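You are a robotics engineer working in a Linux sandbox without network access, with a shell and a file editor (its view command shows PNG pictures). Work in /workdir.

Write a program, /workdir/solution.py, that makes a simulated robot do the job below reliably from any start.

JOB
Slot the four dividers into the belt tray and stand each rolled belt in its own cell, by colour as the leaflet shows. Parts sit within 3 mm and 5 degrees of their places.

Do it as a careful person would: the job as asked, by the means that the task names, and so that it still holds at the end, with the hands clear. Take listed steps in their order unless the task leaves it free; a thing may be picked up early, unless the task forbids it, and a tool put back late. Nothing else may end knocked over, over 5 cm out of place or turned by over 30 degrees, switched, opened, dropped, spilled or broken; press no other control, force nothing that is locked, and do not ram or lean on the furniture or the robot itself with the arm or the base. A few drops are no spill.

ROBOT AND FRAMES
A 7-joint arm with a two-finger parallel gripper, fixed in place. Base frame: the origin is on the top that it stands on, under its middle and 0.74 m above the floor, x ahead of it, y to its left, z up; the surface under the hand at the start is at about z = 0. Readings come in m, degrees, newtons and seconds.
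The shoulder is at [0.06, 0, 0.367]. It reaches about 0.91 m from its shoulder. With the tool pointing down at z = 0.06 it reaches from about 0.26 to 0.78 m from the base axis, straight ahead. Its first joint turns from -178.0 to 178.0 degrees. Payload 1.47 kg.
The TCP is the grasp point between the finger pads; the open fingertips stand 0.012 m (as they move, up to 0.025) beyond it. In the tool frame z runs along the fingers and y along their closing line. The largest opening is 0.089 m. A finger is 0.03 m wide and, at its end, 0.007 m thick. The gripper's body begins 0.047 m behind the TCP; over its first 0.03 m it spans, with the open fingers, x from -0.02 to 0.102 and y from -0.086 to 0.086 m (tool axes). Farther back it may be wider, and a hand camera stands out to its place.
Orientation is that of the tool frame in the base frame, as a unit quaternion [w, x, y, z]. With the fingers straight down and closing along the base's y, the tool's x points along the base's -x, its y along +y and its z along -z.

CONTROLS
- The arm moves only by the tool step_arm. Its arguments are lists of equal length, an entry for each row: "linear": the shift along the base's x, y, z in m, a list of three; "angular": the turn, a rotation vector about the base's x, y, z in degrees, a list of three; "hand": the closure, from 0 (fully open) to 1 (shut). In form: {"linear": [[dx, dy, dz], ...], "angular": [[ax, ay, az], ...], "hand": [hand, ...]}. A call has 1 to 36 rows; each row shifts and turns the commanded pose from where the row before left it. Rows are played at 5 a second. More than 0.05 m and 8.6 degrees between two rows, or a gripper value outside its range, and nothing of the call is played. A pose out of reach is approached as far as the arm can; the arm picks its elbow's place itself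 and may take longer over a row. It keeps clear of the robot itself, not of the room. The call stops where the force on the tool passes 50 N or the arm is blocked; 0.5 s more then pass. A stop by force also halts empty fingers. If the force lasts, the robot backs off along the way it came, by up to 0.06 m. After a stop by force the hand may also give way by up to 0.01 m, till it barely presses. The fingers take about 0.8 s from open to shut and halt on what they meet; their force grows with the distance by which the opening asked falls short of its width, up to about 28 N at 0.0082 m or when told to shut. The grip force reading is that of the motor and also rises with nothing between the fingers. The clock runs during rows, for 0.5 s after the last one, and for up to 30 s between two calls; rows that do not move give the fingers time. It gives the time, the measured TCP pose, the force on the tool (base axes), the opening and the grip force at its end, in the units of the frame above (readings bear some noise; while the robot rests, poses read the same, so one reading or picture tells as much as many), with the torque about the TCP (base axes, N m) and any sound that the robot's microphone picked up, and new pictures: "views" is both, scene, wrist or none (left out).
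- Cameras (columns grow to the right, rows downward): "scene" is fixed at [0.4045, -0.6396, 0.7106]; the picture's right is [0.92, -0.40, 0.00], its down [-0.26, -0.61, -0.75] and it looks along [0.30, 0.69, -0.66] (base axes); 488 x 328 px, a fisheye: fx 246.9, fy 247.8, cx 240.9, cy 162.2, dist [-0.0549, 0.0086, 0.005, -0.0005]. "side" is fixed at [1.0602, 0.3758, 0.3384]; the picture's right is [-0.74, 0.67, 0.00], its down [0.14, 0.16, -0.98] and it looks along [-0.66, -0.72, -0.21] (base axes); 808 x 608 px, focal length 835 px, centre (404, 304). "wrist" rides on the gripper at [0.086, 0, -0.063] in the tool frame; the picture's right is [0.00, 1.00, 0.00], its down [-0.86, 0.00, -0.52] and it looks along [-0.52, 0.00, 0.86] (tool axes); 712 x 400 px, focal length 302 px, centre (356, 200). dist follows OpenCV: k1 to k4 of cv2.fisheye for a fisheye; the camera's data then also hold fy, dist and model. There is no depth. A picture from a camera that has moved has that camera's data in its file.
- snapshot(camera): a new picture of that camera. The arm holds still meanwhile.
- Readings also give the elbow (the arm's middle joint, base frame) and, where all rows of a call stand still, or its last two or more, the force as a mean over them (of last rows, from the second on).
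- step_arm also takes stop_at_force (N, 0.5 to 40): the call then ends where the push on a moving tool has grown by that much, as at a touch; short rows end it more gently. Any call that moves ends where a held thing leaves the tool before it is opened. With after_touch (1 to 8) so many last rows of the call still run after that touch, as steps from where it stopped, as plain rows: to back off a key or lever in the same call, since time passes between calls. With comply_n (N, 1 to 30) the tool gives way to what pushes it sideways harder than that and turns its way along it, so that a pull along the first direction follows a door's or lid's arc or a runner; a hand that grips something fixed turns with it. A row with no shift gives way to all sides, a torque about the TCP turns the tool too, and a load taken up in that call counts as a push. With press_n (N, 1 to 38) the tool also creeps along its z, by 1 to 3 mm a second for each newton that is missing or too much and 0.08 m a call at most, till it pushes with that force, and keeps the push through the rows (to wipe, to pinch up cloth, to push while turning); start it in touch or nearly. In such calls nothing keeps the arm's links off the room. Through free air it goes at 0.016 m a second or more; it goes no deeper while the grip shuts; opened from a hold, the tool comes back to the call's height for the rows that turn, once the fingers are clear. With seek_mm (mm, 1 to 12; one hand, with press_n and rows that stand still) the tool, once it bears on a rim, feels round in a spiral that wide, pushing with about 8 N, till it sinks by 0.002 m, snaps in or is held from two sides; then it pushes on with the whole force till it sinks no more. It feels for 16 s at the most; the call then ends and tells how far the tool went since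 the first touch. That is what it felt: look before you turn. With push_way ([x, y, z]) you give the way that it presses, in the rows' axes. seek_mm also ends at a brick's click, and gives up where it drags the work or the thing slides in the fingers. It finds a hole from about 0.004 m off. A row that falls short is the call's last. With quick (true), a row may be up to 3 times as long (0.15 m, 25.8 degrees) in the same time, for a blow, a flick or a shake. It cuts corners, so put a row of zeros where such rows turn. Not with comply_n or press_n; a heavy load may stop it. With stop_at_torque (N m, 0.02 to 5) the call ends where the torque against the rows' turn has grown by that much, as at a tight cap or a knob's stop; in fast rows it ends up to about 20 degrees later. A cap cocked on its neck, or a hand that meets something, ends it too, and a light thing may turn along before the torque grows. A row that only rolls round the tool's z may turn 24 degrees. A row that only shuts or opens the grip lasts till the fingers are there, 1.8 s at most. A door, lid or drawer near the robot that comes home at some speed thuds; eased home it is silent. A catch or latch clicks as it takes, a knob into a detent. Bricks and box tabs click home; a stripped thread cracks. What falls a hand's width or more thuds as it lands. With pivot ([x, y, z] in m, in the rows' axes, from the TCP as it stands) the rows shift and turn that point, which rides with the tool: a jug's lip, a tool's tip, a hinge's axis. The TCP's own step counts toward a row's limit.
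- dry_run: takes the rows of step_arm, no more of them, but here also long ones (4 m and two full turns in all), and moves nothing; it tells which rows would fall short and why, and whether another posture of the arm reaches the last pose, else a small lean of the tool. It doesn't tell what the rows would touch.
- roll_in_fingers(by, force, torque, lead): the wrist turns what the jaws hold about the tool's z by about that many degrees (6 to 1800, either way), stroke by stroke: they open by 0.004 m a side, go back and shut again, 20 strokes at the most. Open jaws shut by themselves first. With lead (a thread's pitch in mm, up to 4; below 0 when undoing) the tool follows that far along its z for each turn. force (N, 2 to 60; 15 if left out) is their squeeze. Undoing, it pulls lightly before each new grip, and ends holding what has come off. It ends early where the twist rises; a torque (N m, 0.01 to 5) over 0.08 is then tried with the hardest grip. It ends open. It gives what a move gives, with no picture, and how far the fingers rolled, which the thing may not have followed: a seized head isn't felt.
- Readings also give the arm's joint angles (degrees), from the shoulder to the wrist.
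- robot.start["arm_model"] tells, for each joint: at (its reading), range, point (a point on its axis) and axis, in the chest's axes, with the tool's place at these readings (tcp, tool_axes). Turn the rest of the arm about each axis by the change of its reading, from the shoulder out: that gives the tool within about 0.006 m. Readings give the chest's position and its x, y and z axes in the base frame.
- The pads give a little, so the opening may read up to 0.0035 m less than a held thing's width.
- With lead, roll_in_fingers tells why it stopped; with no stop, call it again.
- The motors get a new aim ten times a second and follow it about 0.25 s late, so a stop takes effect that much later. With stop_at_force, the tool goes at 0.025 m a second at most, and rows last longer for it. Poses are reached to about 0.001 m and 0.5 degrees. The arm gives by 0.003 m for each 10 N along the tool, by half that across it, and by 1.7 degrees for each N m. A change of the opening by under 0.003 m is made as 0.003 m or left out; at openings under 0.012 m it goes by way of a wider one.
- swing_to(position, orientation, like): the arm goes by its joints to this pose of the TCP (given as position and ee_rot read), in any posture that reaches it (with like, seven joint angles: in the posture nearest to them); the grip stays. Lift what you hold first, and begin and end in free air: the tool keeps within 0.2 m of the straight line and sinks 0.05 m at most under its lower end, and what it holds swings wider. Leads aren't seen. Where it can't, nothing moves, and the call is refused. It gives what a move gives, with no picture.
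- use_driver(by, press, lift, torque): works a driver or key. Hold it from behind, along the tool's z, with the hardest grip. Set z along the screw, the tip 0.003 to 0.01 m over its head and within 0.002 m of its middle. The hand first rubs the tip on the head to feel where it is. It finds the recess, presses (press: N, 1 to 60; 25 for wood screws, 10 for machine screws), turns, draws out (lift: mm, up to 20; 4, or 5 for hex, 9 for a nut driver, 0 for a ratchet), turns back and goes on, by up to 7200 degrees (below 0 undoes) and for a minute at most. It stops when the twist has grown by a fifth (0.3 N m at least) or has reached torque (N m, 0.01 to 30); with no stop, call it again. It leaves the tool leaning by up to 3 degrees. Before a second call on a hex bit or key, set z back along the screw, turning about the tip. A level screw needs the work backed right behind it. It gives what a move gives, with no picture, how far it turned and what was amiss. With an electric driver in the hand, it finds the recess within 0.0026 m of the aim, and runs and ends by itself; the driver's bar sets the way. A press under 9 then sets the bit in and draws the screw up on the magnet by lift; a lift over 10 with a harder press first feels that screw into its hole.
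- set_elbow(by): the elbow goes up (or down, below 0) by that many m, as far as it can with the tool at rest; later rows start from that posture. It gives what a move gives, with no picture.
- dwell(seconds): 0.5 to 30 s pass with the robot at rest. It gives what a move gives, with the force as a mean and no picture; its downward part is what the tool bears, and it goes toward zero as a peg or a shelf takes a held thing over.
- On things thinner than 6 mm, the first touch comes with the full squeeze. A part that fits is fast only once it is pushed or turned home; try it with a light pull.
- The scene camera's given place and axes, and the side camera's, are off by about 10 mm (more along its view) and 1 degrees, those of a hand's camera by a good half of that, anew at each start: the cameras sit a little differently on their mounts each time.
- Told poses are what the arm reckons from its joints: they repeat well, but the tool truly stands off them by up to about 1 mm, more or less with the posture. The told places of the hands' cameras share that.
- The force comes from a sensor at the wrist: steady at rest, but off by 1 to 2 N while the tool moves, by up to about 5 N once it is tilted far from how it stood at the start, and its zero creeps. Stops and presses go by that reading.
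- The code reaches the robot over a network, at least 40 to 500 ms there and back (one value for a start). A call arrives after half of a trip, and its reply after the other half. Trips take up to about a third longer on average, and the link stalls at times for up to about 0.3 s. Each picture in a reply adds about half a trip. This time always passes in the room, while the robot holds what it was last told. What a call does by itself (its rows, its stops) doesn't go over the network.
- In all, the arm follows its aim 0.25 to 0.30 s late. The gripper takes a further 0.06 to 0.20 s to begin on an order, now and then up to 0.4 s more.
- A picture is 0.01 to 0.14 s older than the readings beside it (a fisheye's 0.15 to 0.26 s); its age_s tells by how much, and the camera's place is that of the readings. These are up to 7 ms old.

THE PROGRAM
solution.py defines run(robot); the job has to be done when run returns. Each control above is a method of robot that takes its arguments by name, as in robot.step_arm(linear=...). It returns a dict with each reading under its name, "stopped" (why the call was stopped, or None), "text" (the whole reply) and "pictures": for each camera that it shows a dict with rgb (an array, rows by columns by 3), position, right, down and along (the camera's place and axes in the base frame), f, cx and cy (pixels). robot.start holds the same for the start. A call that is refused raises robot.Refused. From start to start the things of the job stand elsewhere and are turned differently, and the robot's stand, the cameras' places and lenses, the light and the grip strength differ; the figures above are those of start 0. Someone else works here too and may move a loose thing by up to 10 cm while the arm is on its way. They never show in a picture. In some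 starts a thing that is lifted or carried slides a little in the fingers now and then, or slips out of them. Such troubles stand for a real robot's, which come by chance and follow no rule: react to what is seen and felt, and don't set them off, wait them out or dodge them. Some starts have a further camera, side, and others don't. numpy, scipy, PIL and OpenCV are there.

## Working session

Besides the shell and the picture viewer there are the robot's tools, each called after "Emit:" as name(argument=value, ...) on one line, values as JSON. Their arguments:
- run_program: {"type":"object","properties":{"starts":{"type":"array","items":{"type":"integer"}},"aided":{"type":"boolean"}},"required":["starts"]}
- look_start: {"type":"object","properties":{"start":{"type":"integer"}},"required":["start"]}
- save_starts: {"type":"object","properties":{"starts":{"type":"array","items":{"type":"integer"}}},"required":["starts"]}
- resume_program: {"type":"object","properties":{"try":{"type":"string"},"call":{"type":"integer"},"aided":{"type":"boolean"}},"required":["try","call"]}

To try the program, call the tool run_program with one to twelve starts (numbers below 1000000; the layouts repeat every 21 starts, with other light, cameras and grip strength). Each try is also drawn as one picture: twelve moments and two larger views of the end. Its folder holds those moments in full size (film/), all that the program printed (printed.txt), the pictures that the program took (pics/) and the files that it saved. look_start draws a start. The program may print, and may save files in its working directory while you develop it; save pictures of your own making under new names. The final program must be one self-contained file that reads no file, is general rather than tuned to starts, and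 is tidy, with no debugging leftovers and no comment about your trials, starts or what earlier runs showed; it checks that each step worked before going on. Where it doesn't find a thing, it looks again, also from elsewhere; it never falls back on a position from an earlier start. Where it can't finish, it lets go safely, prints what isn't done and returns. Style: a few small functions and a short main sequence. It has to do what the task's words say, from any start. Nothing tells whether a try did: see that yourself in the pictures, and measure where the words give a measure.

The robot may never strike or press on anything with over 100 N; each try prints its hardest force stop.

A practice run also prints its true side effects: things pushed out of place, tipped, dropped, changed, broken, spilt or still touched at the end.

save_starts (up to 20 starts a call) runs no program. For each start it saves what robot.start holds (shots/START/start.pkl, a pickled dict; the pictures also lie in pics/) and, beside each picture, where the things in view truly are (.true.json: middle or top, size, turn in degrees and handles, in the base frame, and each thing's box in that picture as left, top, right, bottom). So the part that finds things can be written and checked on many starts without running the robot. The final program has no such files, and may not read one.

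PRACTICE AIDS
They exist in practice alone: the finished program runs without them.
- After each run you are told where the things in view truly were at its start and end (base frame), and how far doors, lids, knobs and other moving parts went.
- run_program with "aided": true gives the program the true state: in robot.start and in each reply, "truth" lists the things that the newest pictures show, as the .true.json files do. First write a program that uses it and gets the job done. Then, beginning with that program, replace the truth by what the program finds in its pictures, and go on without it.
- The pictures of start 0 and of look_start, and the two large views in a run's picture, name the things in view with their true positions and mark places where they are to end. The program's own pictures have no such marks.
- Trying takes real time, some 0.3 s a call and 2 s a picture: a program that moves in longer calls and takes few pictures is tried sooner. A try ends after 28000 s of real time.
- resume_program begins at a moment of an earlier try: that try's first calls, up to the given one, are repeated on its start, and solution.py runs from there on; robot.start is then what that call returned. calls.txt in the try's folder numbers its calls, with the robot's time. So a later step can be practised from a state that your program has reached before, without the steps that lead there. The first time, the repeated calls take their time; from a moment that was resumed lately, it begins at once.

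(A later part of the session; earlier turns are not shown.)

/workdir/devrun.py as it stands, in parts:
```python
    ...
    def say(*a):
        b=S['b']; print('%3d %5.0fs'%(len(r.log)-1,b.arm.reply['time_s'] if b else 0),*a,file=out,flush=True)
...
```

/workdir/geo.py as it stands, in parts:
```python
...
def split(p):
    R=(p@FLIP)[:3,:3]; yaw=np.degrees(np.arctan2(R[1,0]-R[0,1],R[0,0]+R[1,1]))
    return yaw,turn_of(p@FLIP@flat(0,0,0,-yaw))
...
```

```bash
cd /workdir && cat judge.py; python3 judge4.py; ls runs/028_start664; cat runs/028_start664/printed.txt
```

```text
import numpy as np
# start: tray(x,y,yaw); long, 3 shorts, purple brown red yellow blue green white  (x,y,yaw in mm/deg), typed from run 023's report
D={504:"419 -255 180|420 -256 180|489 -255 90|420 -255 -90|351 -256 -90|523 -288 117|455 -288 118|386 -289 119|316 -289 121|522 -219 116|453 -219 117|385 -219 119",
505:"255 370 -90|255 370 -90|255 439 0|255 371 0|255 302 0|288 474 -151|287 405 -150|288 336 -154|288 267 -151|219 473 -151|219 404 -151|219 336 -151",
506:"420 -255 180|420 -255 180|489 -256 90|421 -255 -90|351 -255 -90|524 -288 119|454 -288 118|386 -287 117|317 -288 117|524 -220 118|455 -219 117|387 -219 118",
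507:"478 117 -135|478 117 -135|526 166 135|478 117 135|429 67 -45|573 166 166|526 117 165|477 68 166|429 20 163|526 215 165|477 167 164|427 118 162",
508:"255 420 -90|255 420 -90|256 489 0|255 421 0|255 351 0|288 524 -151|287 455 -153|288 385 -154|288 317 -152|218 523 -151|220 455 -152|218 386 -151",
509:"255 420 -90|255 420 -90|255 489 0|255 420 180|255 351 0|287 523 -151|289 454 -150|289 386 -150|287 316 -153|218 524 -153|219 455 -151|218 385 -151",
510:"255 371 -90|256 371 -90|256 440 0|256 371 0|256 302 0|288 475 -151|288 406 -151|288 337 -151|289 269 -150|219 474 -150|219 406 -154|219 337 -153",
511:"255 320 -90|255 320 -90|255 389 0|255 320 0|255 250 0|287 423 -149|287 355 -151|287 286 -150|287 217 -152|217 423 -148|218 354 -153|219 286 -150",
512:"255 420 -90|255 420 -90|255 489 0|255 420 0|255 351 0|288 524 -151|288 455 -151|288 386 -154|288 317 -151|219 524 -152|220 455 -151|218 386 -152",
513:"478 117 -135|478 117 -135|527 165 135|478 117 135|429 68 -45|576 167 164|527 118 164|477 70 164|428 21 164|525 216 163|476 168 161|427 119 164",
514:"255 420 -90|255 420 -90|256 490 0|255 420 0|256 352 0|288 524 -151|288 454 -151|288 385 -152|289 317 -152|219 523 -151|218 455 -151|219 386 -151",
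515:"420 -255 180|420 -256 180|489 -256 90|421 -256 -90|351 -256 -90|524 -288 120|455 -288 119|386 -288 120|317 -289 119|523 -219 120|454 -219 116|386 -219 117"}
R=lambda a:np.array([[np.cos(np.radians(a)),-np.sin(np.radians(a))],[np.sin(np.radians(a)),np.cos(np.radians(a))]])
seats=[(0,0,0),(-69,0,90),(0,0,90),(69,0,90)]+[(x,34.5,-61) for x in(-103.5,-34.5,34.5,103.5)]+[(x,-34.5,-61) for x in(-103.5,-34.5,34.5)]
def judge(D):
  allo=[]
  for s,t in D.items():
    v=[np.array(p.split(),float) for p in t.split('|')]; T=v[0]; dd=[];do=[];db=[];da=[]
    for i,(p,seat) in enumerate(zip(v[1:],seats)):
        q=R(-T[2])@(p[:2]-T[:2])-seat[:2]; a=p[2]-T[2]-seat[2]
        if i<4: dd.append(np.hypot(*q)); da.append(abs((a+90)%180-90))
        else: o=q-R(p[2]-T[2])@(2.3,-0.7); allo.append(o); db.append(np.hypot(*q)); do.append(np.hypot(*o)); da.append(abs((a+180)%360-180))
    print(s,'div %.1f mm  roll axis %.1f mm  roll box-centre %.1f mm  turn %.0f'%(max(dd),max(do),max(db),max(da)))
  print('mean axis offset',np.mean(allo,0).round(2),'sd',np.std(allo,0).round(2))
judge(D)
646 div 1.0 mm  roll axis 2.1 mm  roll box-centre 1.6 mm  turn 3
654 div 1.2 mm  roll axis 1.5 mm  roll box-centre 2.3 mm  turn 3
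655 div 1.0 mm  roll axis 1.8 mm  roll box-centre 2.5 mm  turn 3
656 div 0.4 mm  roll axis 2.2 mm  roll box-centre 2.2 mm  turn 2
657 div 1.0 mm  roll axis 2.2 mm  roll box-centre 2.5 mm  turn 3
658 div 1.0 mm  roll axis 1.3 mm  roll box-centre 2.5 mm  turn 2
659 div 1.0 mm  roll axis 2.2 mm  roll box-centre 2.5 mm  turn 2
660 div 0.8 mm  roll axis 1.9 mm  roll box-centre 3.2 mm  turn 2
661 div 1.0 mm  roll axis 2.1 mm  roll box-centre 2.5 mm  turn 3
662 div 1.0 mm  roll axis 1.1 mm  roll box-centre 3.5 mm  turn 3
663 div 1.0 mm  roll axis 2.1 mm  roll box-centre 2.1 mm  turn 1
664 div 1.0 mm  roll axis 1.3 mm  roll box-centre 2.5 mm  turn 3
mean axis offset [-0.55  0.67] sd [0.64 0.68]
calls.txt
film.png
printed.txt
solution.py
Going on, as the green belt isn't in its place yet.
```

```bash
cd /workdir && cat exp_rec.py exp_resume.py exp_white.py devrun.py hooks.py rec.py
```

```text
# dev hook: let some parts fall on their way
import os
start=int(os.getcwd().split('start')[-1]); rng=np.random.default_rng(start); put0=C.put_home
odds={0:(1,0.35,0.1),1:(0,0.7,0.15),2:(0,0,0.55)}[start%3]
def put(b,p):
    if not hasattr(p,'tried') and p.pose is not None and rng.random()<odds[0 if 'long' in p.name else 1 if 'short' in p.name else 2]:
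        total=np.linalg.norm((p.pose-b.tray@p.seats[0])[:2,3])+0.06
        r.drop_at=rng.uniform(0.04,0.9*total); say('  WILL DROP after',round(r.drop_at,3),'of',round(total,3))
    p.tried=1
    try: put0(b,p)
    finally: r.drop_at=None
C.put_home=put
def _f(v,b,*a):
    ts=[t for x in r.log for t in x[2].get('truth',[])]
    L=lambda t:C.apply(C.inv(b.tray),np.array(t['centre']))
    for p in b.parts:
        key='long' if 'long' in p.name else 'short' if 'short' in p.name else p.colour
        seat=b.tray@p.seats[0]; mid=p.middle(seat)[:3,3]
        near=[t for t in ts if key in t['name'] and np.linalg.norm(np.array(t['centre'])-mid)<0.006]
        if near: p.pose,p.astray=seat,False
        elif isinstance(p,C.Roll):
            t=[t for t in ts if key in t['name']][-1]; say('  loose',p.name,L(t)*1000,'tilt',t['tilt'],'yaw',C.wrap(t['yaw']-C.yaw_of(b.tray)),'seen',rel(p.pose))
            if t['tilt']>5 or b.over_tray(C.flat(*t['centre'])): p.pose,p.astray=C.flat(*t['centre'][:2],C.TRAY_TOP),True
    b.feet=[C.Block(b.board@C.flat(x,.105,C.FOOT_TOP),(0.01,0.011),0) for x in (-.102,.102)]+[C.Block(b.board@C.flat(x,.055+y,C.FOOT_TOP,90),(0.01,0.011),0) for x in (-.19,-.24,-.29) for y in (-.051,.051)]
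hook(C.Bench,'take_stock',_f)
fm=C.fit_mount; C.fit_mount=lambda views,tray:C.Fit(fm(views,tray).pose,1.0)
def _w(v,b,*a):
    p=[p for p in b.parts if 'white' in p.name][0]; p.pose=b.tray@p.seats[0]@C.flat(yaw=6); p.astray=False
    t=[t for x in r.log for t in x[2].get('truth',[]) if 'white' in t['name']][-1]; say('  white',C.apply(C.inv(b.tray),np.array(t['centre']))*1000,t)
hook(C.Bench,'take_stock',_w)
class Stop(BaseException): pass
def _s(b,p):
    S['n']=S.get('n',0)+1
    if S['n']>3 or 'white' not in p.name: raise Stop()
hook(C,'put_home',None,_s)
"""Runs core.run with a trace of the main steps in trace.txt and all calls in log.pkl."""
import sys, time, pickle, traceback, functools, shutil
sys.path.insert(0,'/workdir')
import numpy as np, core as C
from rec import Recorder
np.set_printoptions(suppress=True,precision=2,linewidth=200)
def P(p):
    return 'None' if p is None else '[%.1f %.1f %.1f y%.1f t%.1f]'%(*(p[:3,3]*1000),C.yaw_of(p),C.tilt_of(p))
def H(p): return P(p@C.FLIP)
def run(robot):
    r=Recorder(robot); out=open('trace.txt','w'); S={'b':None}; t0=time.process_time(); shutil.copy('/workdir/core.py','core_used.py')
    def say(*a):
        b=S['b']; print('%3d %5.0fs'%(len(r.log)-1,b.arm.reply['time_s'] if b else 0),*a,file=out,flush=True)
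    def rel(p): 
        b=S['b']; return P(None if p is None else C.inv(b.tray)@p)
    def hook(owner,name,after=None,before=None):
        f=getattr(owner,name)
        @functools.wraps(f)
        def g(*a,**k):
            if before: before(*a,**k)
            try: v=f(*a,**k)
            except C.Trouble as e:
                if not getattr(e,'said',0): say('  TROUBLE in',name,':',e); e.said=1
                raise
            if after: after(v,*a,**k)
            return v
        setattr(owner,name,g)
    hook(C.Bench,'__init__',lambda v,b,*a:S.update(b=b))
    exec(open('/workdir/hooks.py').read(),dict(globals(),**locals()))
    extra=open('/workdir/extra.txt').read().split()
    for f in extra: exec(open('/workdir/'+f).read(),dict(globals(),**locals()))
    try: C.run(r)
    except BaseException: traceback.print_exc(file=out); print("dev stop",sys.exc_info()[0].__name__,sys.exc_info()[1])
    finally:
        say('cpu %.0f'%(time.process_time()-t0)); r.save(); out.close()
B=C.Bench
hook(B,'find_tray',lambda v,b:say('find_tray',P(b.tray)))
hook(B,'calibrate',lambda v,b:say('calibrate',P(b.tray),b.arm.mount[:3,3]*1000,C.turn_of(b.arm.mount)))
hook(B,'read_leaflet',lambda v,b,*a:say('leaflet',rel(b.board),[p.name[:3] for p in b.parts[4:]]))
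hook(B,'take_stock',lambda v,b,*a:say('stock',*[p.name[:3]+('-' if p.pose is None else str((C.apply(C.inv(b.tray),p.pose[:3,3])[:2]*1000).astype(int))) for p in b.parts]))
hook(B,'measure',lambda v,b,p,*a:say('  measure',p.name,rel(v),'q%.2f'%S['q']))
hook(B,'track_tray',lambda v,b,*a:say('  tray',v,P(b.tray),'q%.2f'%S['q']))
hook(B,'travel',lambda v,b,*a:v and say('  travel took option',v))
hook(C,'fit',lambda v,*a:S.update(q=v.quality))
hook(C,'best_of',lambda v,*a:S.update(q=v.quality))
hook(C,'put_home',None,lambda b,p:say('== PART',p.name,'astray'*p.astray))
def _state(b,tag):
    import copy
    a=b.arm; b.arm=None; parts=b.parts; b.parts=[]
    d=dict(b.__dict__,parts=[(p.name,p.pose,p.astray) for p in parts],held=None,mount=a.mount); b.arm=a; b.parts=parts
    S.setdefault('states',{})[len(r.log)-1]=d; pickle.dump(S['states'],open('states.pkl','wb'))
def _g(v,b,p):
    _state(b,'plans')
    say('  plans',len(v),*['(%.1f w%.0f %s l%.0f -> %s)'%(g.cost,g.width*1000,H(g.hand),C.tilt_of(g.lean),rel(pl)) for g,pl in v[:2 if p.astray else 1]])
hook(C,'plans',_g)
hook(C.Arm,'unwind',lambda v,a,w:say('  unwind',a.reply['joint angles']))
hook(C,'pick_up',lambda v,b,p:say('  picked w',b.arm.width,b.arm.reply['ft_force'],b.arm.reply['joint angles']))
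def _h(v,p,view,grasp):
    d=grasp@v.pose; say('  in_hand d',d[:3,3]*1000,C.turn_of(d),'q%.2f'%v.quality)
hook(C.Part,'in_hand',_h)
hook(C.Arm,'settle',lambda v,a,g:say('  settle',(a.tool-g)[:3,3]*1000))
def _p(v,a,poses,**k):
    if not v or 'stop_at_force' in k: say('    play',v,k.get('stop_at_force',''),'dz %.1f'%((a.tool-poses[-1])[2,3]*1000),a.reply['ft_force'],a.reply['ft_torque'],(a.reply['stopped'] or '')[:50] or ('' if v else 'SHORT'))
hook(C.Arm,'play',_p)
hook(C,'push_clear',None,lambda b,p:say('  PUSH')); hook(C,'sight_in'); hook(C,'slot_in'); hook(C,'stand_in'); hook(B,'locate'); hook(B,'look_from')
def _i(v,b,parts):
    for p in parts:
        if p.pose is None: say('  inspect',p.name,'NONE'); continue
        d=C.inv(p.seat_like(p.pose,b.tray))@p.pose
        say('  inspect',p.name,d[:3,3]*1000,C.turn_of(d),'ok' if b.is_home(p) else 'OFF')
hook(C,'inspect',_i)
hook(C,'put_home')
def _n(v,p,view,guess):
    if sys._getframe(2).f_code.co_name=='pick_up': d=C.inv(guess)@v.pose; say('  hover d',d[:3,3]*1000,C.turn_of(d),'q%.2f'%v.quality)
hook(C.Part,'near',_n)
hook(C,'put_down',None,lambda b,pl:say('  PUT DOWN',len(pl),*[rel(q) for q in pl[:1]]))
hook(B,'check_grip')
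def _truth(b,p,at):
    key='long' if 'long' in p.name else 'short' if 'short' in p.name else p.colour
    ts=[t for x in r.log[-12:] for t in x[2].get('truth',[]) if key in t['name']]
    if not ts: return ''
    t=min(ts[::-1],key=lambda t:np.linalg.norm(t['centre']-at))
    return 'TRUE d%s tilt %s yaw %.0f'%(((at-t['centre'])*1000).round(1),t['tilt'],C.wrap(t['yaw']-C.yaw_of(b.tray)))
hook(B,'sight',lambda v,b,p,view:say('  sight',rel(v[1]) if v else None),lambda b,p,v:_state(b,'sight'))
hook(B,'pin_down',lambda v,b,p,views,m:say('  PIN',v,len(views),rel(p.pose),'astray'*p.astray,'q%.2f'%S['q'],_truth(b,p,p.middle(p.pose)[:3,3]) if v else ''))
import pickle, time, os, json, numpy as np
class Budget(BaseException): pass
class Recorder:
    """Wraps the robot and keeps every call and reply. drop_at: path length after which the held thing is let fall."""
    def __init__(s, robot, most=2200):
        s._r=robot; s.start=robot.start; s.Refused=robot.Refused; s.log=[('start',{},robot.start)]; s.most=most; s.t0=time.time()
        s.drop_at=None; s.width=0; s.shut=False
    def raw(s,name,**k):
        if len(s.log)>s.most or time.time()-s.t0>4500: raise Budget()
        r=getattr(s._r,name)(**k); s.log.append((name,k,r)); s.width=r.get('gripper_width',s.width)
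        if name=='step_arm': s.shut=k['hand'][-1]==1
        return r
    def __getattr__(s,name):
        def call(**k):
            if name=='step_arm' and s.drop_at is not None and s.shut and s.width>0.003 and k['hand'][0]==1:
                run=np.cumsum(np.linalg.norm(k['linear'],axis=1))
                if run[-1]>s.drop_at:
                    n=int(np.argmax(run>s.drop_at)); s.drop_at=None; o=round(1-(s.width+0.02)/0.0888,3)
                    lin=(k['linear']+[[0,0,0]]*3)[:n+3]; ang=(k['angular']+[[0,0,0]]*3)[:n+3]
                    s.raw(name,linear=lin[-36:],angular=ang[-36:],hand=([1]*n+[o]*3)[-36:],views='none')
                    r=dict(s.raw(name,linear=[[0,0,0]],angular=[[0,0,0]],hand=[1],views='none')); r['stopped']='stopped in row 1: the held thing left the tool (dev)'
                    return r
                s.drop_at-=run[-1]
            return s.raw(name,**k)
        return call
    def save(s): pickle.dump(s.log,open('log.pkl','wb'))
```

```bash
cd /workdir && cat > exp_rec2.py <<'E'
# dev hook: let some rolls fall over or near the tray
import os
start=int(os.getcwd().split('start')[-1]); rng=np.random.default_rng(start); put0=C.put_home
def put(b,p):
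    if not hasattr(p,'dropped') and p.pose is not None and isinstance(p,C.Roll) and rng.random()<(0.6 if p.colour in ('white','brown') else 0.3):
        total=np.linalg.norm((p.pose-b.tray@p.seats[0])[:2,3])+0.06
        r.drop_at=total-rng.uniform(0.0,0.08); say('  WILL DROP after',round(r.drop_at,3),'of',round(total,3))
    p.dropped=1
    try: put0(b,p)
    finally: r.drop_at=None
C.put_home=put
E
echo exp_rec2.py > extra.txt; cp dev_solution.py solution.py; cat solution.py
```

```text
import sys; sys.path.insert(0,'/workdir')
from devrun import run
```

Emit:
run_program(starts=[700,701,702,703,704,705], aided=true)

```text
start 700: the program ran to its end; ended at 1068 s after 534 calls; force stops 0; side effects: none; picture: runs/032_start700/film.png
truly, at the start (base frame, m): long divider middle [0.395, 0.32, 0.025], turned -90.0 degrees; short divider middle [0.345, 0.51, 0.025], turned 0.0 degrees; short divider middle [0.345, 0.56, 0.025], turned 0.0 degrees; short divider middle [0.345, 0.61, 0.025], turned 0.0 degrees; purple belt roll middle [0.288, 0.115, 0.029], turned -150.0 degrees; brown belt roll middle [0.184, 0.623, 0.029], turned 148.0 degrees; red belt roll middle [0.378, 0.12, 0.029], turned -156.0 degrees; yellow belt roll middle [0.198, 0.081, 0.029], turned -173.0 degrees; blue belt roll middle [0.169, 0.516, 0.029], turned 31.0 degrees; green belt roll middle [0.277, 0.03, 0.029], turned -76.0 degrees; white belt roll middle [0.378, 0.035, 0.029], turned -168.0 degrees; leaflet middle [0.535, 0.32, 0.133], turned -90.0 degrees; belt tray middle [0.255, 0.32, 0.028], turned -90.0 degrees; belt board middle [0.29, 0.32, 0.01], turned -90.0 degrees
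truly, at the end (base frame, m): long divider middle [0.255, 0.32, 0.031], turned -90.0 degrees; short divider middle [0.255, 0.389, 0.031], turned 0.0 degrees; short divider middle [0.255, 0.321, 0.031], turned 0.0 degrees; short divider middle [0.256, 0.251, 0.031], turned 0.0 degrees; purple belt roll middle [0.287, 0.423, 0.035], turned -150.0 degrees; brown belt roll middle [0.288, 0.354, 0.035], turned -151.0 degrees; red belt roll middle [0.288, 0.285, 0.035], turned -150.0 degrees; yellow belt roll middle [0.288, 0.216, 0.035], turned -153.0 degrees; blue belt roll middle [0.218, 0.422, 0.035], turned -151.0 degrees; green belt roll middle [0.218, 0.354, 0.035], turned -151.0 degrees; white belt roll middle [0.219, 0.286, 0.035], turned -152.0 degrees; belt tray middle [0.255, 0.32, 0.028], turned -90.0 degrees; belt board middle [0.29, 0.32, 0.01], turned -90.0 degrees; leaflet middle [0.535, 0.32, 0.133], turned -90.0 degrees
Going on, as the purple belt slipped out.
Going on, as the purple belt isn't in its place yet.
Going on, as the purple belt isn't in its place yet.
Going on, as the white belt slipped out.
Going on, as the white belt isn't in its place yet.
Going on, as the white belt isn't in its place yet.
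Going on, as the green belt slipped out.

start 701: the program ran to its end; ended at 758 s after 427 calls; force stops 0; side effects: none; picture: runs/032_start701/film.png
truly, at the start (base frame, m): long divider middle [0.395, 0.42, 0.025], turned -90.0 degrees; short divider middle [0.345, 0.61, 0.025], turned 0.0 degrees; short divider middle [0.345, 0.66, 0.025], turned 0.0 degrees; short divider middle [0.345, 0.71, 0.025], turned 0.0 degrees; purple belt roll middle [0.288, 0.215, 0.029], turned -150.0 degrees; brown belt roll middle [0.147, 0.68, 0.029], turned -93.0 degrees; red belt roll middle [0.389, 0.208, 0.029], turned -122.0 degrees; yellow belt roll middle [0.198, 0.181, 0.029], turned -173.0 degrees; blue belt roll middle [0.135, 0.607, 0.026], turned 19.0 degrees; green belt roll middle [0.225, 0.101, 0.029], turned -72.0 degrees; white belt roll middle [0.306, 0.135, 0.029], turned -20.0 degrees; belt tray middle [0.255, 0.42, 0.028], turned -90.0 degrees; belt board middle [0.29, 0.42, 0.01], turned -90.0 degrees; leaflet middle [0.535, 0.42, 0.133], turned -90.0 degrees
truly, at the end (base frame, m): long divider middle [0.255, 0.421, 0.031], turned -90.0 degrees; short divider middle [0.255, 0.49, 0.031], turned 0.0 degrees; short divider middle [0.255, 0.421, 0.031], turned 0.0 degrees; short divider middle [0.255, 0.352, 0.031], turned 0.0 degrees; purple belt roll middle [0.287, 0.524, 0.035], turned -150.0 degrees; brown belt roll middle [0.288, 0.456, 0.035], turned -152.0 degrees; red belt roll middle [0.287, 0.387, 0.035], turned -153.0 degrees; yellow belt roll middle [0.288, 0.318, 0.035], turned -153.0 degrees; blue belt roll middle [0.218, 0.524, 0.035], turned -150.0 degrees; green belt roll middle [0.219, 0.455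, 0.035], turned -153.0 degrees; white belt roll middle [0.219, 0.386, 0.035], turned -150.0 degrees; belt tray middle [0.255, 0.421, 0.028], turned -90.0 degrees; belt board middle [0.29, 0.42, 0.01], turned -90.0 degrees; leaflet middle [0.535, 0.42, 0.133], turned -90.0 degrees
Going on, as the red belt isn't in its place yet.
Going on, as the yellow belt slipped out.
Going on, as the green belt slipped out.
Going on, as the blue belt slipped out.

start 702: the program ran to its end; ended at 1292 s after 646 calls; force stops 0; side effects: none; picture: runs/032_start702/film.png
truly, at the start (base frame, m): long divider middle [0.576, 0.018, 0.025], turned -135.0 degrees; short divider middle [0.675, 0.188, 0.025], turned -45.0 degrees; short divider middle [0.711, 0.223, 0.025], turned -45.0 degrees; short divider middle [0.746, 0.258, 0.025], turned -45.0 degrees; purple belt roll middle [0.357, -0.03, 0.029], turned 29.0 degrees; brown belt roll middle [0.638, 0.371, 0.029], turned 6.0 degrees; red belt roll middle [0.423, -0.112, 0.029], turned 159.0 degrees; yellow belt roll middle [0.268, -0.012, 0.029], turned 142.0 degrees; blue belt roll middle [0.581, 0.295, 0.029], turned 177.0 degrees; green belt roll middle [0.234, -0.09, 0.029], turned -64.0 degrees; white belt roll middle [0.363, -0.171, 0.029], turned 148.0 degrees; belt tray middle [0.477, 0.117, 0.028], turned -135.0 degrees; belt board middle [0.502, 0.092, 0.01], turned -135.0 degrees; leaflet middle [0.675, -0.081, 0.133], turned -135.0 degrees
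truly, at the end (base frame, m): long divider middle [0.478, 0.117, 0.031], turned -135.0 degrees; short divider middle [0.526, 0.165, 0.031], turned 135.0 degrees; short divider middle [0.478, 0.117, 0.031], turned -45.0 degrees; short divider middle [0.429, 0.068, 0.031], turned -45.0 degrees; purple belt roll middle [0.573, 0.167, 0.035], turned 166.0 degrees; brown belt roll middle [0.525, 0.119, 0.035], turned 164.0 degrees; red belt roll middle [0.476, 0.069, 0.035], turned 164.0 degrees; yellow belt roll middle [0.427, 0.021, 0.035], turned 165.0 degrees; blue belt roll middle [0.525, 0.215, 0.035], turned 164.0 degrees; green belt roll middle [0.476, 0.167, 0.035], turned 162.0 degrees; white belt roll middle [0.428, 0.118, 0.035], turned 164.0 degrees; belt tray middle [0.477, 0.117, 0.028], turned -135.0 degrees; belt board middle [0.502, 0.092, 0.01], turned -135.0 degrees; leaflet middle [0.675, -0.081, 0.133], turned -135.0 degrees
Going on, as the middle short divider slipped out.
Going on, as the purple belt slipped out.
Going on, as the purple belt isn't in its place yet.
Going on, as the purple belt isn't in its place yet.
Going on, as the brown belt slipped out.
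Going on, as the brown belt isn't in its place yet.
Going on, as the brown belt isn't in its place yet.
Going on, as the yellow belt slipped out.
Going on, as the yellow belt isn't in its place yet.
Going on, as the white belt slipped out.
Going on, as the green belt isn't in its place yet.

start 703: the program ran to its end; ended at 923 s after 403 calls; force stops 0; side effects: none; picture: runs/032_start703/film.png
truly, at the start (base frame, m): long divider middle [0.395, 0.42, 0.025], turned -90.0 degrees; short divider middle [0.345, 0.61, 0.025], turned 0.0 degrees; short divider middle [0.345, 0.66, 0.025], turned 0.0 degrees; short divider middle [0.345, 0.71, 0.025], turned 0.0 degrees; purple belt roll middle [0.288, 0.215, 0.029], turned -150.0 degrees; brown belt roll middle [0.208, 0.704, 0.029], turned -125.0 degrees; red belt roll middle [0.378, 0.22, 0.029], turned -156.0 degrees; yellow belt roll middle [0.198, 0.181, 0.029], turned -173.0 degrees; blue belt roll middle [0.18, 0.623, 0.029], turned 156.0 degrees; green belt roll middle [0.302, 0.122, 0.029], turned -157.0 degrees; white belt roll middle [0.389, 0.115, 0.029], turned -113.0 degrees; belt tray middle [0.255, 0.42, 0.028], turned -90.0 degrees; belt board middle [0.29, 0.42, 0.01], turned -90.0 degrees; leaflet middle [0.543, 0.376, 0.133], turned -89.0 degrees
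truly, at the end (base frame, m): long divider middle [0.255, 0.42, 0.031], turned -90.0 degrees; short divider middle [0.255, 0.489, 0.031], turned 0.0 degrees; short divider middle [0.255, 0.421, 0.031], turned 0.0 degrees; short divider middle [0.255, 0.352, 0.031], turned 0.0 degrees; purple belt roll middle [0.287, 0.524, 0.035], turned -151.0 degrees; brown belt roll middle [0.288, 0.454, 0.035], turned -150.0 degrees; red belt roll middle [0.288, 0.385, 0.035], turned -151.0 degrees; yellow belt roll middle [0.288, 0.317, 0.035], turned -152.0 degrees; blue belt roll middle [0.219, 0.524, 0.035], turned -151.0 degrees; green belt roll middle [0.219, 0.455, 0.035], turned -150.0 degrees; white belt roll middle [0.218, 0.386, 0.035], turned -153.0 degrees; belt tray middle [0.255, 0.42, 0.028], turned -90.0 degrees; belt board middle [0.29, 0.42, 0.01], turned -90.0 degrees; leaflet middle [0.543, 0.376, 0.133], turned -89.0 degrees
Going on, as the white belt slipped out.
Going on, as the white belt isn't in its place yet.
Going on, as the white belt isn't in its place yet.

start 704: the program ran to its end; ended at 807 s after 432 calls; force stops 0; side effects: none; picture: runs/032_start704/film.png
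truly, at the start (base frame, m): long divider middle [0.42, -0.395, 0.025], turned 180.0 degrees; short divider middle [0.61, -0.345, 0.025], turned -90.0 degrees; short divider middle [0.66, -0.345, 0.025], turned -90.0 degrees; short divider middle [0.71, -0.345, 0.025], turned -90.0 degrees; purple belt roll middle [0.215, -0.288, 0.029], turned 120.0 degrees; brown belt roll middle [0.733, -0.208, 0.029], turned -66.0 degrees; red belt roll middle [0.22, -0.378, 0.029], turned 114.0 degrees; yellow belt roll middle [0.181, -0.198, 0.029], turned 97.0 degrees; blue belt roll middle [0.619, -0.203, 0.029], turned 132.0 degrees; green belt roll middle [0.129, -0.288, 0.029], turned 140.0 degrees; white belt roll middle [0.114, -0.403, 0.029], turned 123.0 degrees; belt tray middle [0.42, -0.255, 0.028], turned 180.0 degrees; belt board middle [0.42, -0.29, 0.01], turned 180.0 degrees
truly, at the end (base frame, m): long divider middle [0.42, -0.255, 0.031], turned 180.0 degrees; short divider middle [0.489, -0.255, 0.031], turned 90.0 degrees; short divider middle [0.42, -0.255, 0.031], turned -90.0 degrees; short divider middle [0.351, -0.255, 0.031], turned -90.0 degrees; purple belt roll middle [0.523, -0.288, 0.035], turned 119.0 degrees; brown belt roll middle [0.454, -0.288, 0.035], turned 118.0 degrees; red belt roll middle [0.386, -0.287, 0.035], turned 119.0 degrees; yellow belt roll middle [0.317, -0.288, 0.035], turned 119.0 degrees; blue belt roll middle [0.524, -0.219, 0.035], turned 119.0 degrees; green belt roll middle [0.455, -0.22, 0.035], turned 118.0 degrees; white belt roll middle [0.386, -0.219, 0.035], turned 119.0 degrees; belt tray middle [0.42, -0.255, 0.028], turned 180.0 degrees; belt board middle [0.42, -0.29, 0.01], turned 180.0 degrees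; leaflet middle [0.42, -0.535, 0.133], turned 180.0 degrees
Going on, as the white belt slipped out.
Going on, as the green belt slipped out.
Going on, as the green belt isn't in its place yet.
Going on, as the green belt isn't in its place yet.

start 705: the program ran to its end; ended at 919 s after 484 calls; force stops 0; side effects: none; picture: runs/032_start705/film.png
truly, at the start (base frame, m): long divider middle [0.42, -0.395, 0.025], turned 180.0 degrees; short divider middle [0.61, -0.345, 0.025], turned -90.0 degrees; short divider middle [0.66, -0.345, 0.025], turned -90.0 degrees; short divider middle [0.71, -0.345, 0.025], turned -90.0 degrees; purple belt roll middle [0.215, -0.288, 0.029], turned 120.0 degrees; brown belt roll middle [0.707, -0.131, 0.025], turned -21.0 degrees; red belt roll middle [0.213, -0.37, 0.029], turned 171.0 degrees; yellow belt roll middle [0.181, -0.198, 0.029], turned 97.0 degrees; blue belt roll middle [0.652, -0.22, 0.029], turned 18.0 degrees; green belt roll middle [0.114, -0.274, 0.029], turned -112.0 degrees; white belt roll middle [0.135, -0.378, 0.029], turned 102.0 degrees; belt tray middle [0.42, -0.255, 0.028], turned 180.0 degrees; belt board middle [0.42, -0.29, 0.01], turned 180.0 degrees; leaflet middle [0.42, -0.535, 0.133], turned 180.0 degrees
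truly, at the end (base frame, m): long divider middle [0.42, -0.256, 0.031], turned 180.0 degrees; short divider middle [0.49, -0.256, 0.031], turned 90.0 degrees; short divider middle [0.42, -0.256, 0.031], turned -90.0 degrees; short divider middle [0.351, -0.256, 0.031], turned -90.0 degrees; purple belt roll middle [0.523, -0.288, 0.035], turned 116.0 degrees; brown belt roll middle [0.455, -0.289, 0.035], turned 116.0 degrees; red belt roll middle [0.386, -0.288, 0.035], turned 119.0 degrees; yellow belt roll middle [0.317, -0.288, 0.035], turned 118.0 degrees; blue belt roll middle [0.525, -0.219, 0.035], turned 120.0 degrees; green belt roll middle [0.455, -0.219, 0.035], turned 117.0 degrees; white belt roll middle [0.386, -0.219, 0.035], turned 118.0 degrees; belt tray middle [0.42, -0.256, 0.028], turned 180.0 degrees; belt board middle [0.42, -0.29, 0.01], turned 180.0 degrees; leaflet middle [0.42, -0.535, 0.133], turned 180.0 degrees
Going on, as the brown belt slipped out.
Going on, as the brown belt isn't in its place yet.
Going on, as the brown belt isn't in its place yet.
Going on, as the brown belt isn't in its place yet.
Going on, as the red belt slipped out.
Going on, as the white belt slipped out.
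```

```bash
cd /workdir; for s in 700 701 702 703 704 705; do echo "== $s"; grep -E "PIN|TROUBLE|cpu|Traceback" runs/032_start$s/trace.txt | grep -v "isn't in its place" | cut -c1-170; done
```

```text
== 700
162   288s   TROUBLE in check_grip : the purple belt slipped out
181   323s   PIN True 4 [-133.6 33.9 42.7 y-59.2 t89.4] astray q0.66 TRUE d[1.5 0.  1.3] tilt 90 yaw -90
210   407s   PIN True 4 [-201.3 -164.3 24.8 y48.1 t90.3] astray q0.73 TRUE d[ 0.4  1.5 -0.3] tilt 90 yaw -0
330   629s   TROUBLE in check_grip : the white belt slipped out
350   670s   PIN True 4 [3.6 -36.6 42.0 y-61.3 t89.8] astray q0.70 TRUE d[ 2.  -0.3  0.9] tilt 90 yaw -91
379   758s   PIN True 4 [-200.8 -165.5 24.6 y49.4 t90.2] astray q0.73 TRUE d[ 0.5  1.3 -0.4] tilt 90 yaw -0
429   877s   TROUBLE in check_grip : the green belt slipped out
453   923s   PIN True 4 [27.8 -19.5 87.2 y-115.4 t0.5] astray q0.78 TRUE d[ 1.6 -2.1 -0.5] tilt 0 yaw -115
534  1068s cpu 229
== 701
251   414s   TROUBLE in check_grip : the yellow belt slipped out
271   448s   PIN True 4 [244.5 -50.1 45.6 y-82.3 t0.2]  q0.84 TRUE d[ 2.  -1.1 -0.5] tilt 0 yaw -82
322   549s   TROUBLE in check_grip : the green belt slipped out
341   580s   PIN True 4 [316.8 -30.5 45.5 y20.3 t0.2]  q0.80 TRUE d[ 0.3  1.9 -0.6] tilt 0 yaw 20
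382   671s   TROUBLE in check_grip : the blue belt slipped out
402   704s   PIN True 4 [-127.3 -55.4 79.6 y-111.1 t0.3] astray q0.77 TRUE d[ 1.5 -1.8 -0.7] tilt 0 yaw -111
427   758s cpu 129
== 702
105   200s   TROUBLE in check_grip : the middle short divider slipped out
124   235s   PIN True 4 [-239.8 91.1 40.1 y-90.2 t1.0]  q0.77 TRUE d[-0.7 -0.7  1.1] tilt 0 yaw 90
205   373s   TROUBLE in check_grip : the purple belt slipped out
227   411s   PIN True 4 [-125.7 33.6 42.3 y-75.9 t90.2] astray q0.71 TRUE d[ 0.8 -1.6  1.3] tilt 90 yaw -89
257   495s   PIN True 4 [-200.8 -165.1 25.2 y49.2 t90.0] astray q0.70 TRUE d[1.  1.  0.2] tilt 90 yaw -0
312   603s   TROUBLE in check_grip : the brown belt slipped out
331   638s   PIN True 4 [-110.5 -57.1 45.2 y-98.5 t89.7] astray q0.75 TRUE d[-1.2 -0.6  3.1] tilt 90 yaw -12
365   726s   PIN True 4 [-281.6 -164.0 24.9 y99.9 t90.1] astray q0.69 TRUE d[ 0.4  0.4 -0.1] tilt 90 yaw 180
437   865s   TROUBLE in check_grip : the yellow belt slipped out
456   899s   PIN True 4 [85.4 44.8 41.5 y-54.0 t89.9] astray q0.70 TRUE d[ 0.  -2.1 -0.6] tilt 90 yaw -119
485   985s   PIN True 4 [-199.4 -165.4 25.4 y48.3 t90.1] astray q0.72 TRUE d[1.  1.2 0.4] tilt 90 yaw -0
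524  1083s   TROUBLE in check_grip : the white belt slipped out
543  1122s   PIN True 4 [64.4 -16.0 80.4 y-84.7 t0.3] astray q0.83 TRUE d[ 0.7 -1.7 -0.3] tilt 0 yaw -85
646  1292s cpu 304
== 703
254   553s   TROUBLE in check_grip : the white belt slipped out
274   600s   PIN True 4 [99.2 -66.2 40.4 y-131.5 t88.8] astray q0.64 TRUE d[-1.  -1.7  1.5] tilt 90 yaw -180
306   702s   PIN True 4 [-202.2 -164.2 23.5 y-123.8 t90.3] astray q0.65 TRUE d[ 0.2 -2.2  2.2] tilt 90 yaw -180
403   922s cpu 141
== 704
249   425s   TROUBLE in check_grip : the white belt slipped out
272   468s   PIN True 4 [73.9 -5.4 80.3 y-140.8 t0.0] astray q0.85 TRUE d[-1.4 -1.3 -0.4] tilt 0 yaw -141
305   549s   TROUBLE in check_grip : the green belt slipped out
326   586s   PIN True 4 [-66.5 -38.7 42.9 y-91.1 t89.6] astray q0.78 TRUE d[ 0.4 -2.2  1.7] tilt 90 yaw -90
355   670s   PIN True 4 [-197.3 -165.0 25.3 y-4.4 t90.2] astray q0.78 TRUE d[ 1.7 -0.3  2.2] tilt 90 yaw 0
432   807s cpu 163
== 705
196   332s   TROUBLE in check_grip : the brown belt slipped out
215   368s   PIN True 4 [-105.1 -56.9 37.1 y-55.9 t132.3] astray q0.73 TRUE d[-0.2  1.   2. ] tilt 132 yaw 59
246   458s   PIN True 4 [-200.1 -164.1 27.5 y-131.4 t89.9] astray q0.73 TRUE d[ 0.2 -0.7  2.7] tilt 90 yaw -91
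321   606s   TROUBLE in check_grip : the red belt slipped out
341   643s   PIN True 4 [76.1 60.9 80.1 y-141.6 t0.3] astray q0.77 TRUE d[-2.6 -0.7 -0.3] tilt 0 yaw -142
396   746s   TROUBLE in check_grip : the white belt slipped out
416   787s   PIN True 4 [56.7 -18.4 80.1 y-59.7 t0.9] astray q0.75 TRUE d[ 0.6 -2.8 -0.5] tilt 1 yaw -59
484   919s cpu 184
```

View /workdir/runs/032_start702/film.png

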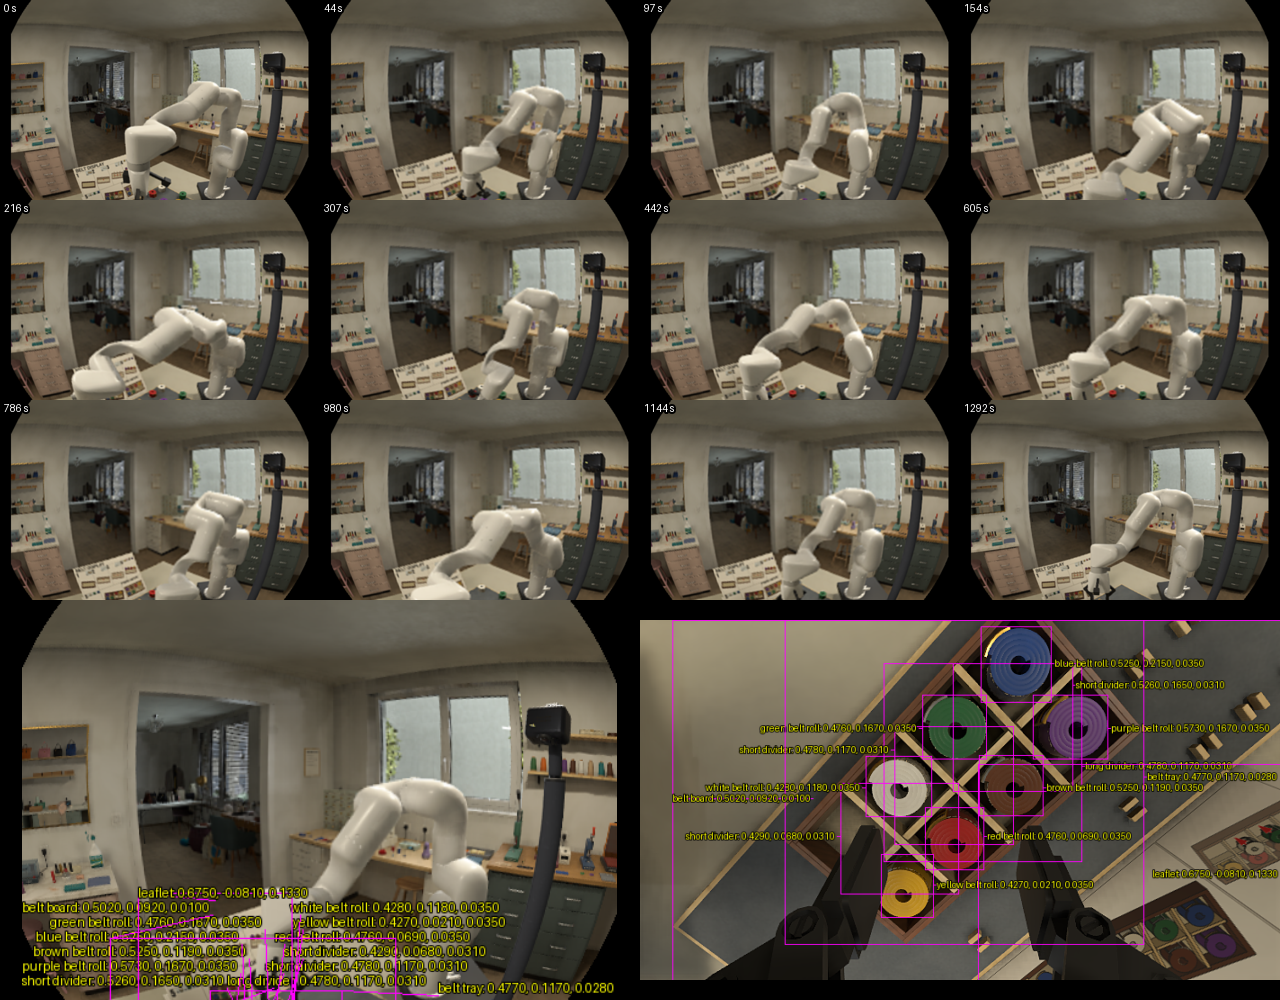

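```bash
cd /workdir && : > extra.txt && cp core.py core_029.py && cp core.py solution.py && awk 'length>120' solution.py | wc -l; python3 -m pyflakes solution.py 2>&1 | head; grep -n "open(\|import os\|pickle\|truth" solution.py; cmp core.py solution.py && echo same
```

```text
0
python3.13: No module named pyflakes
same
```

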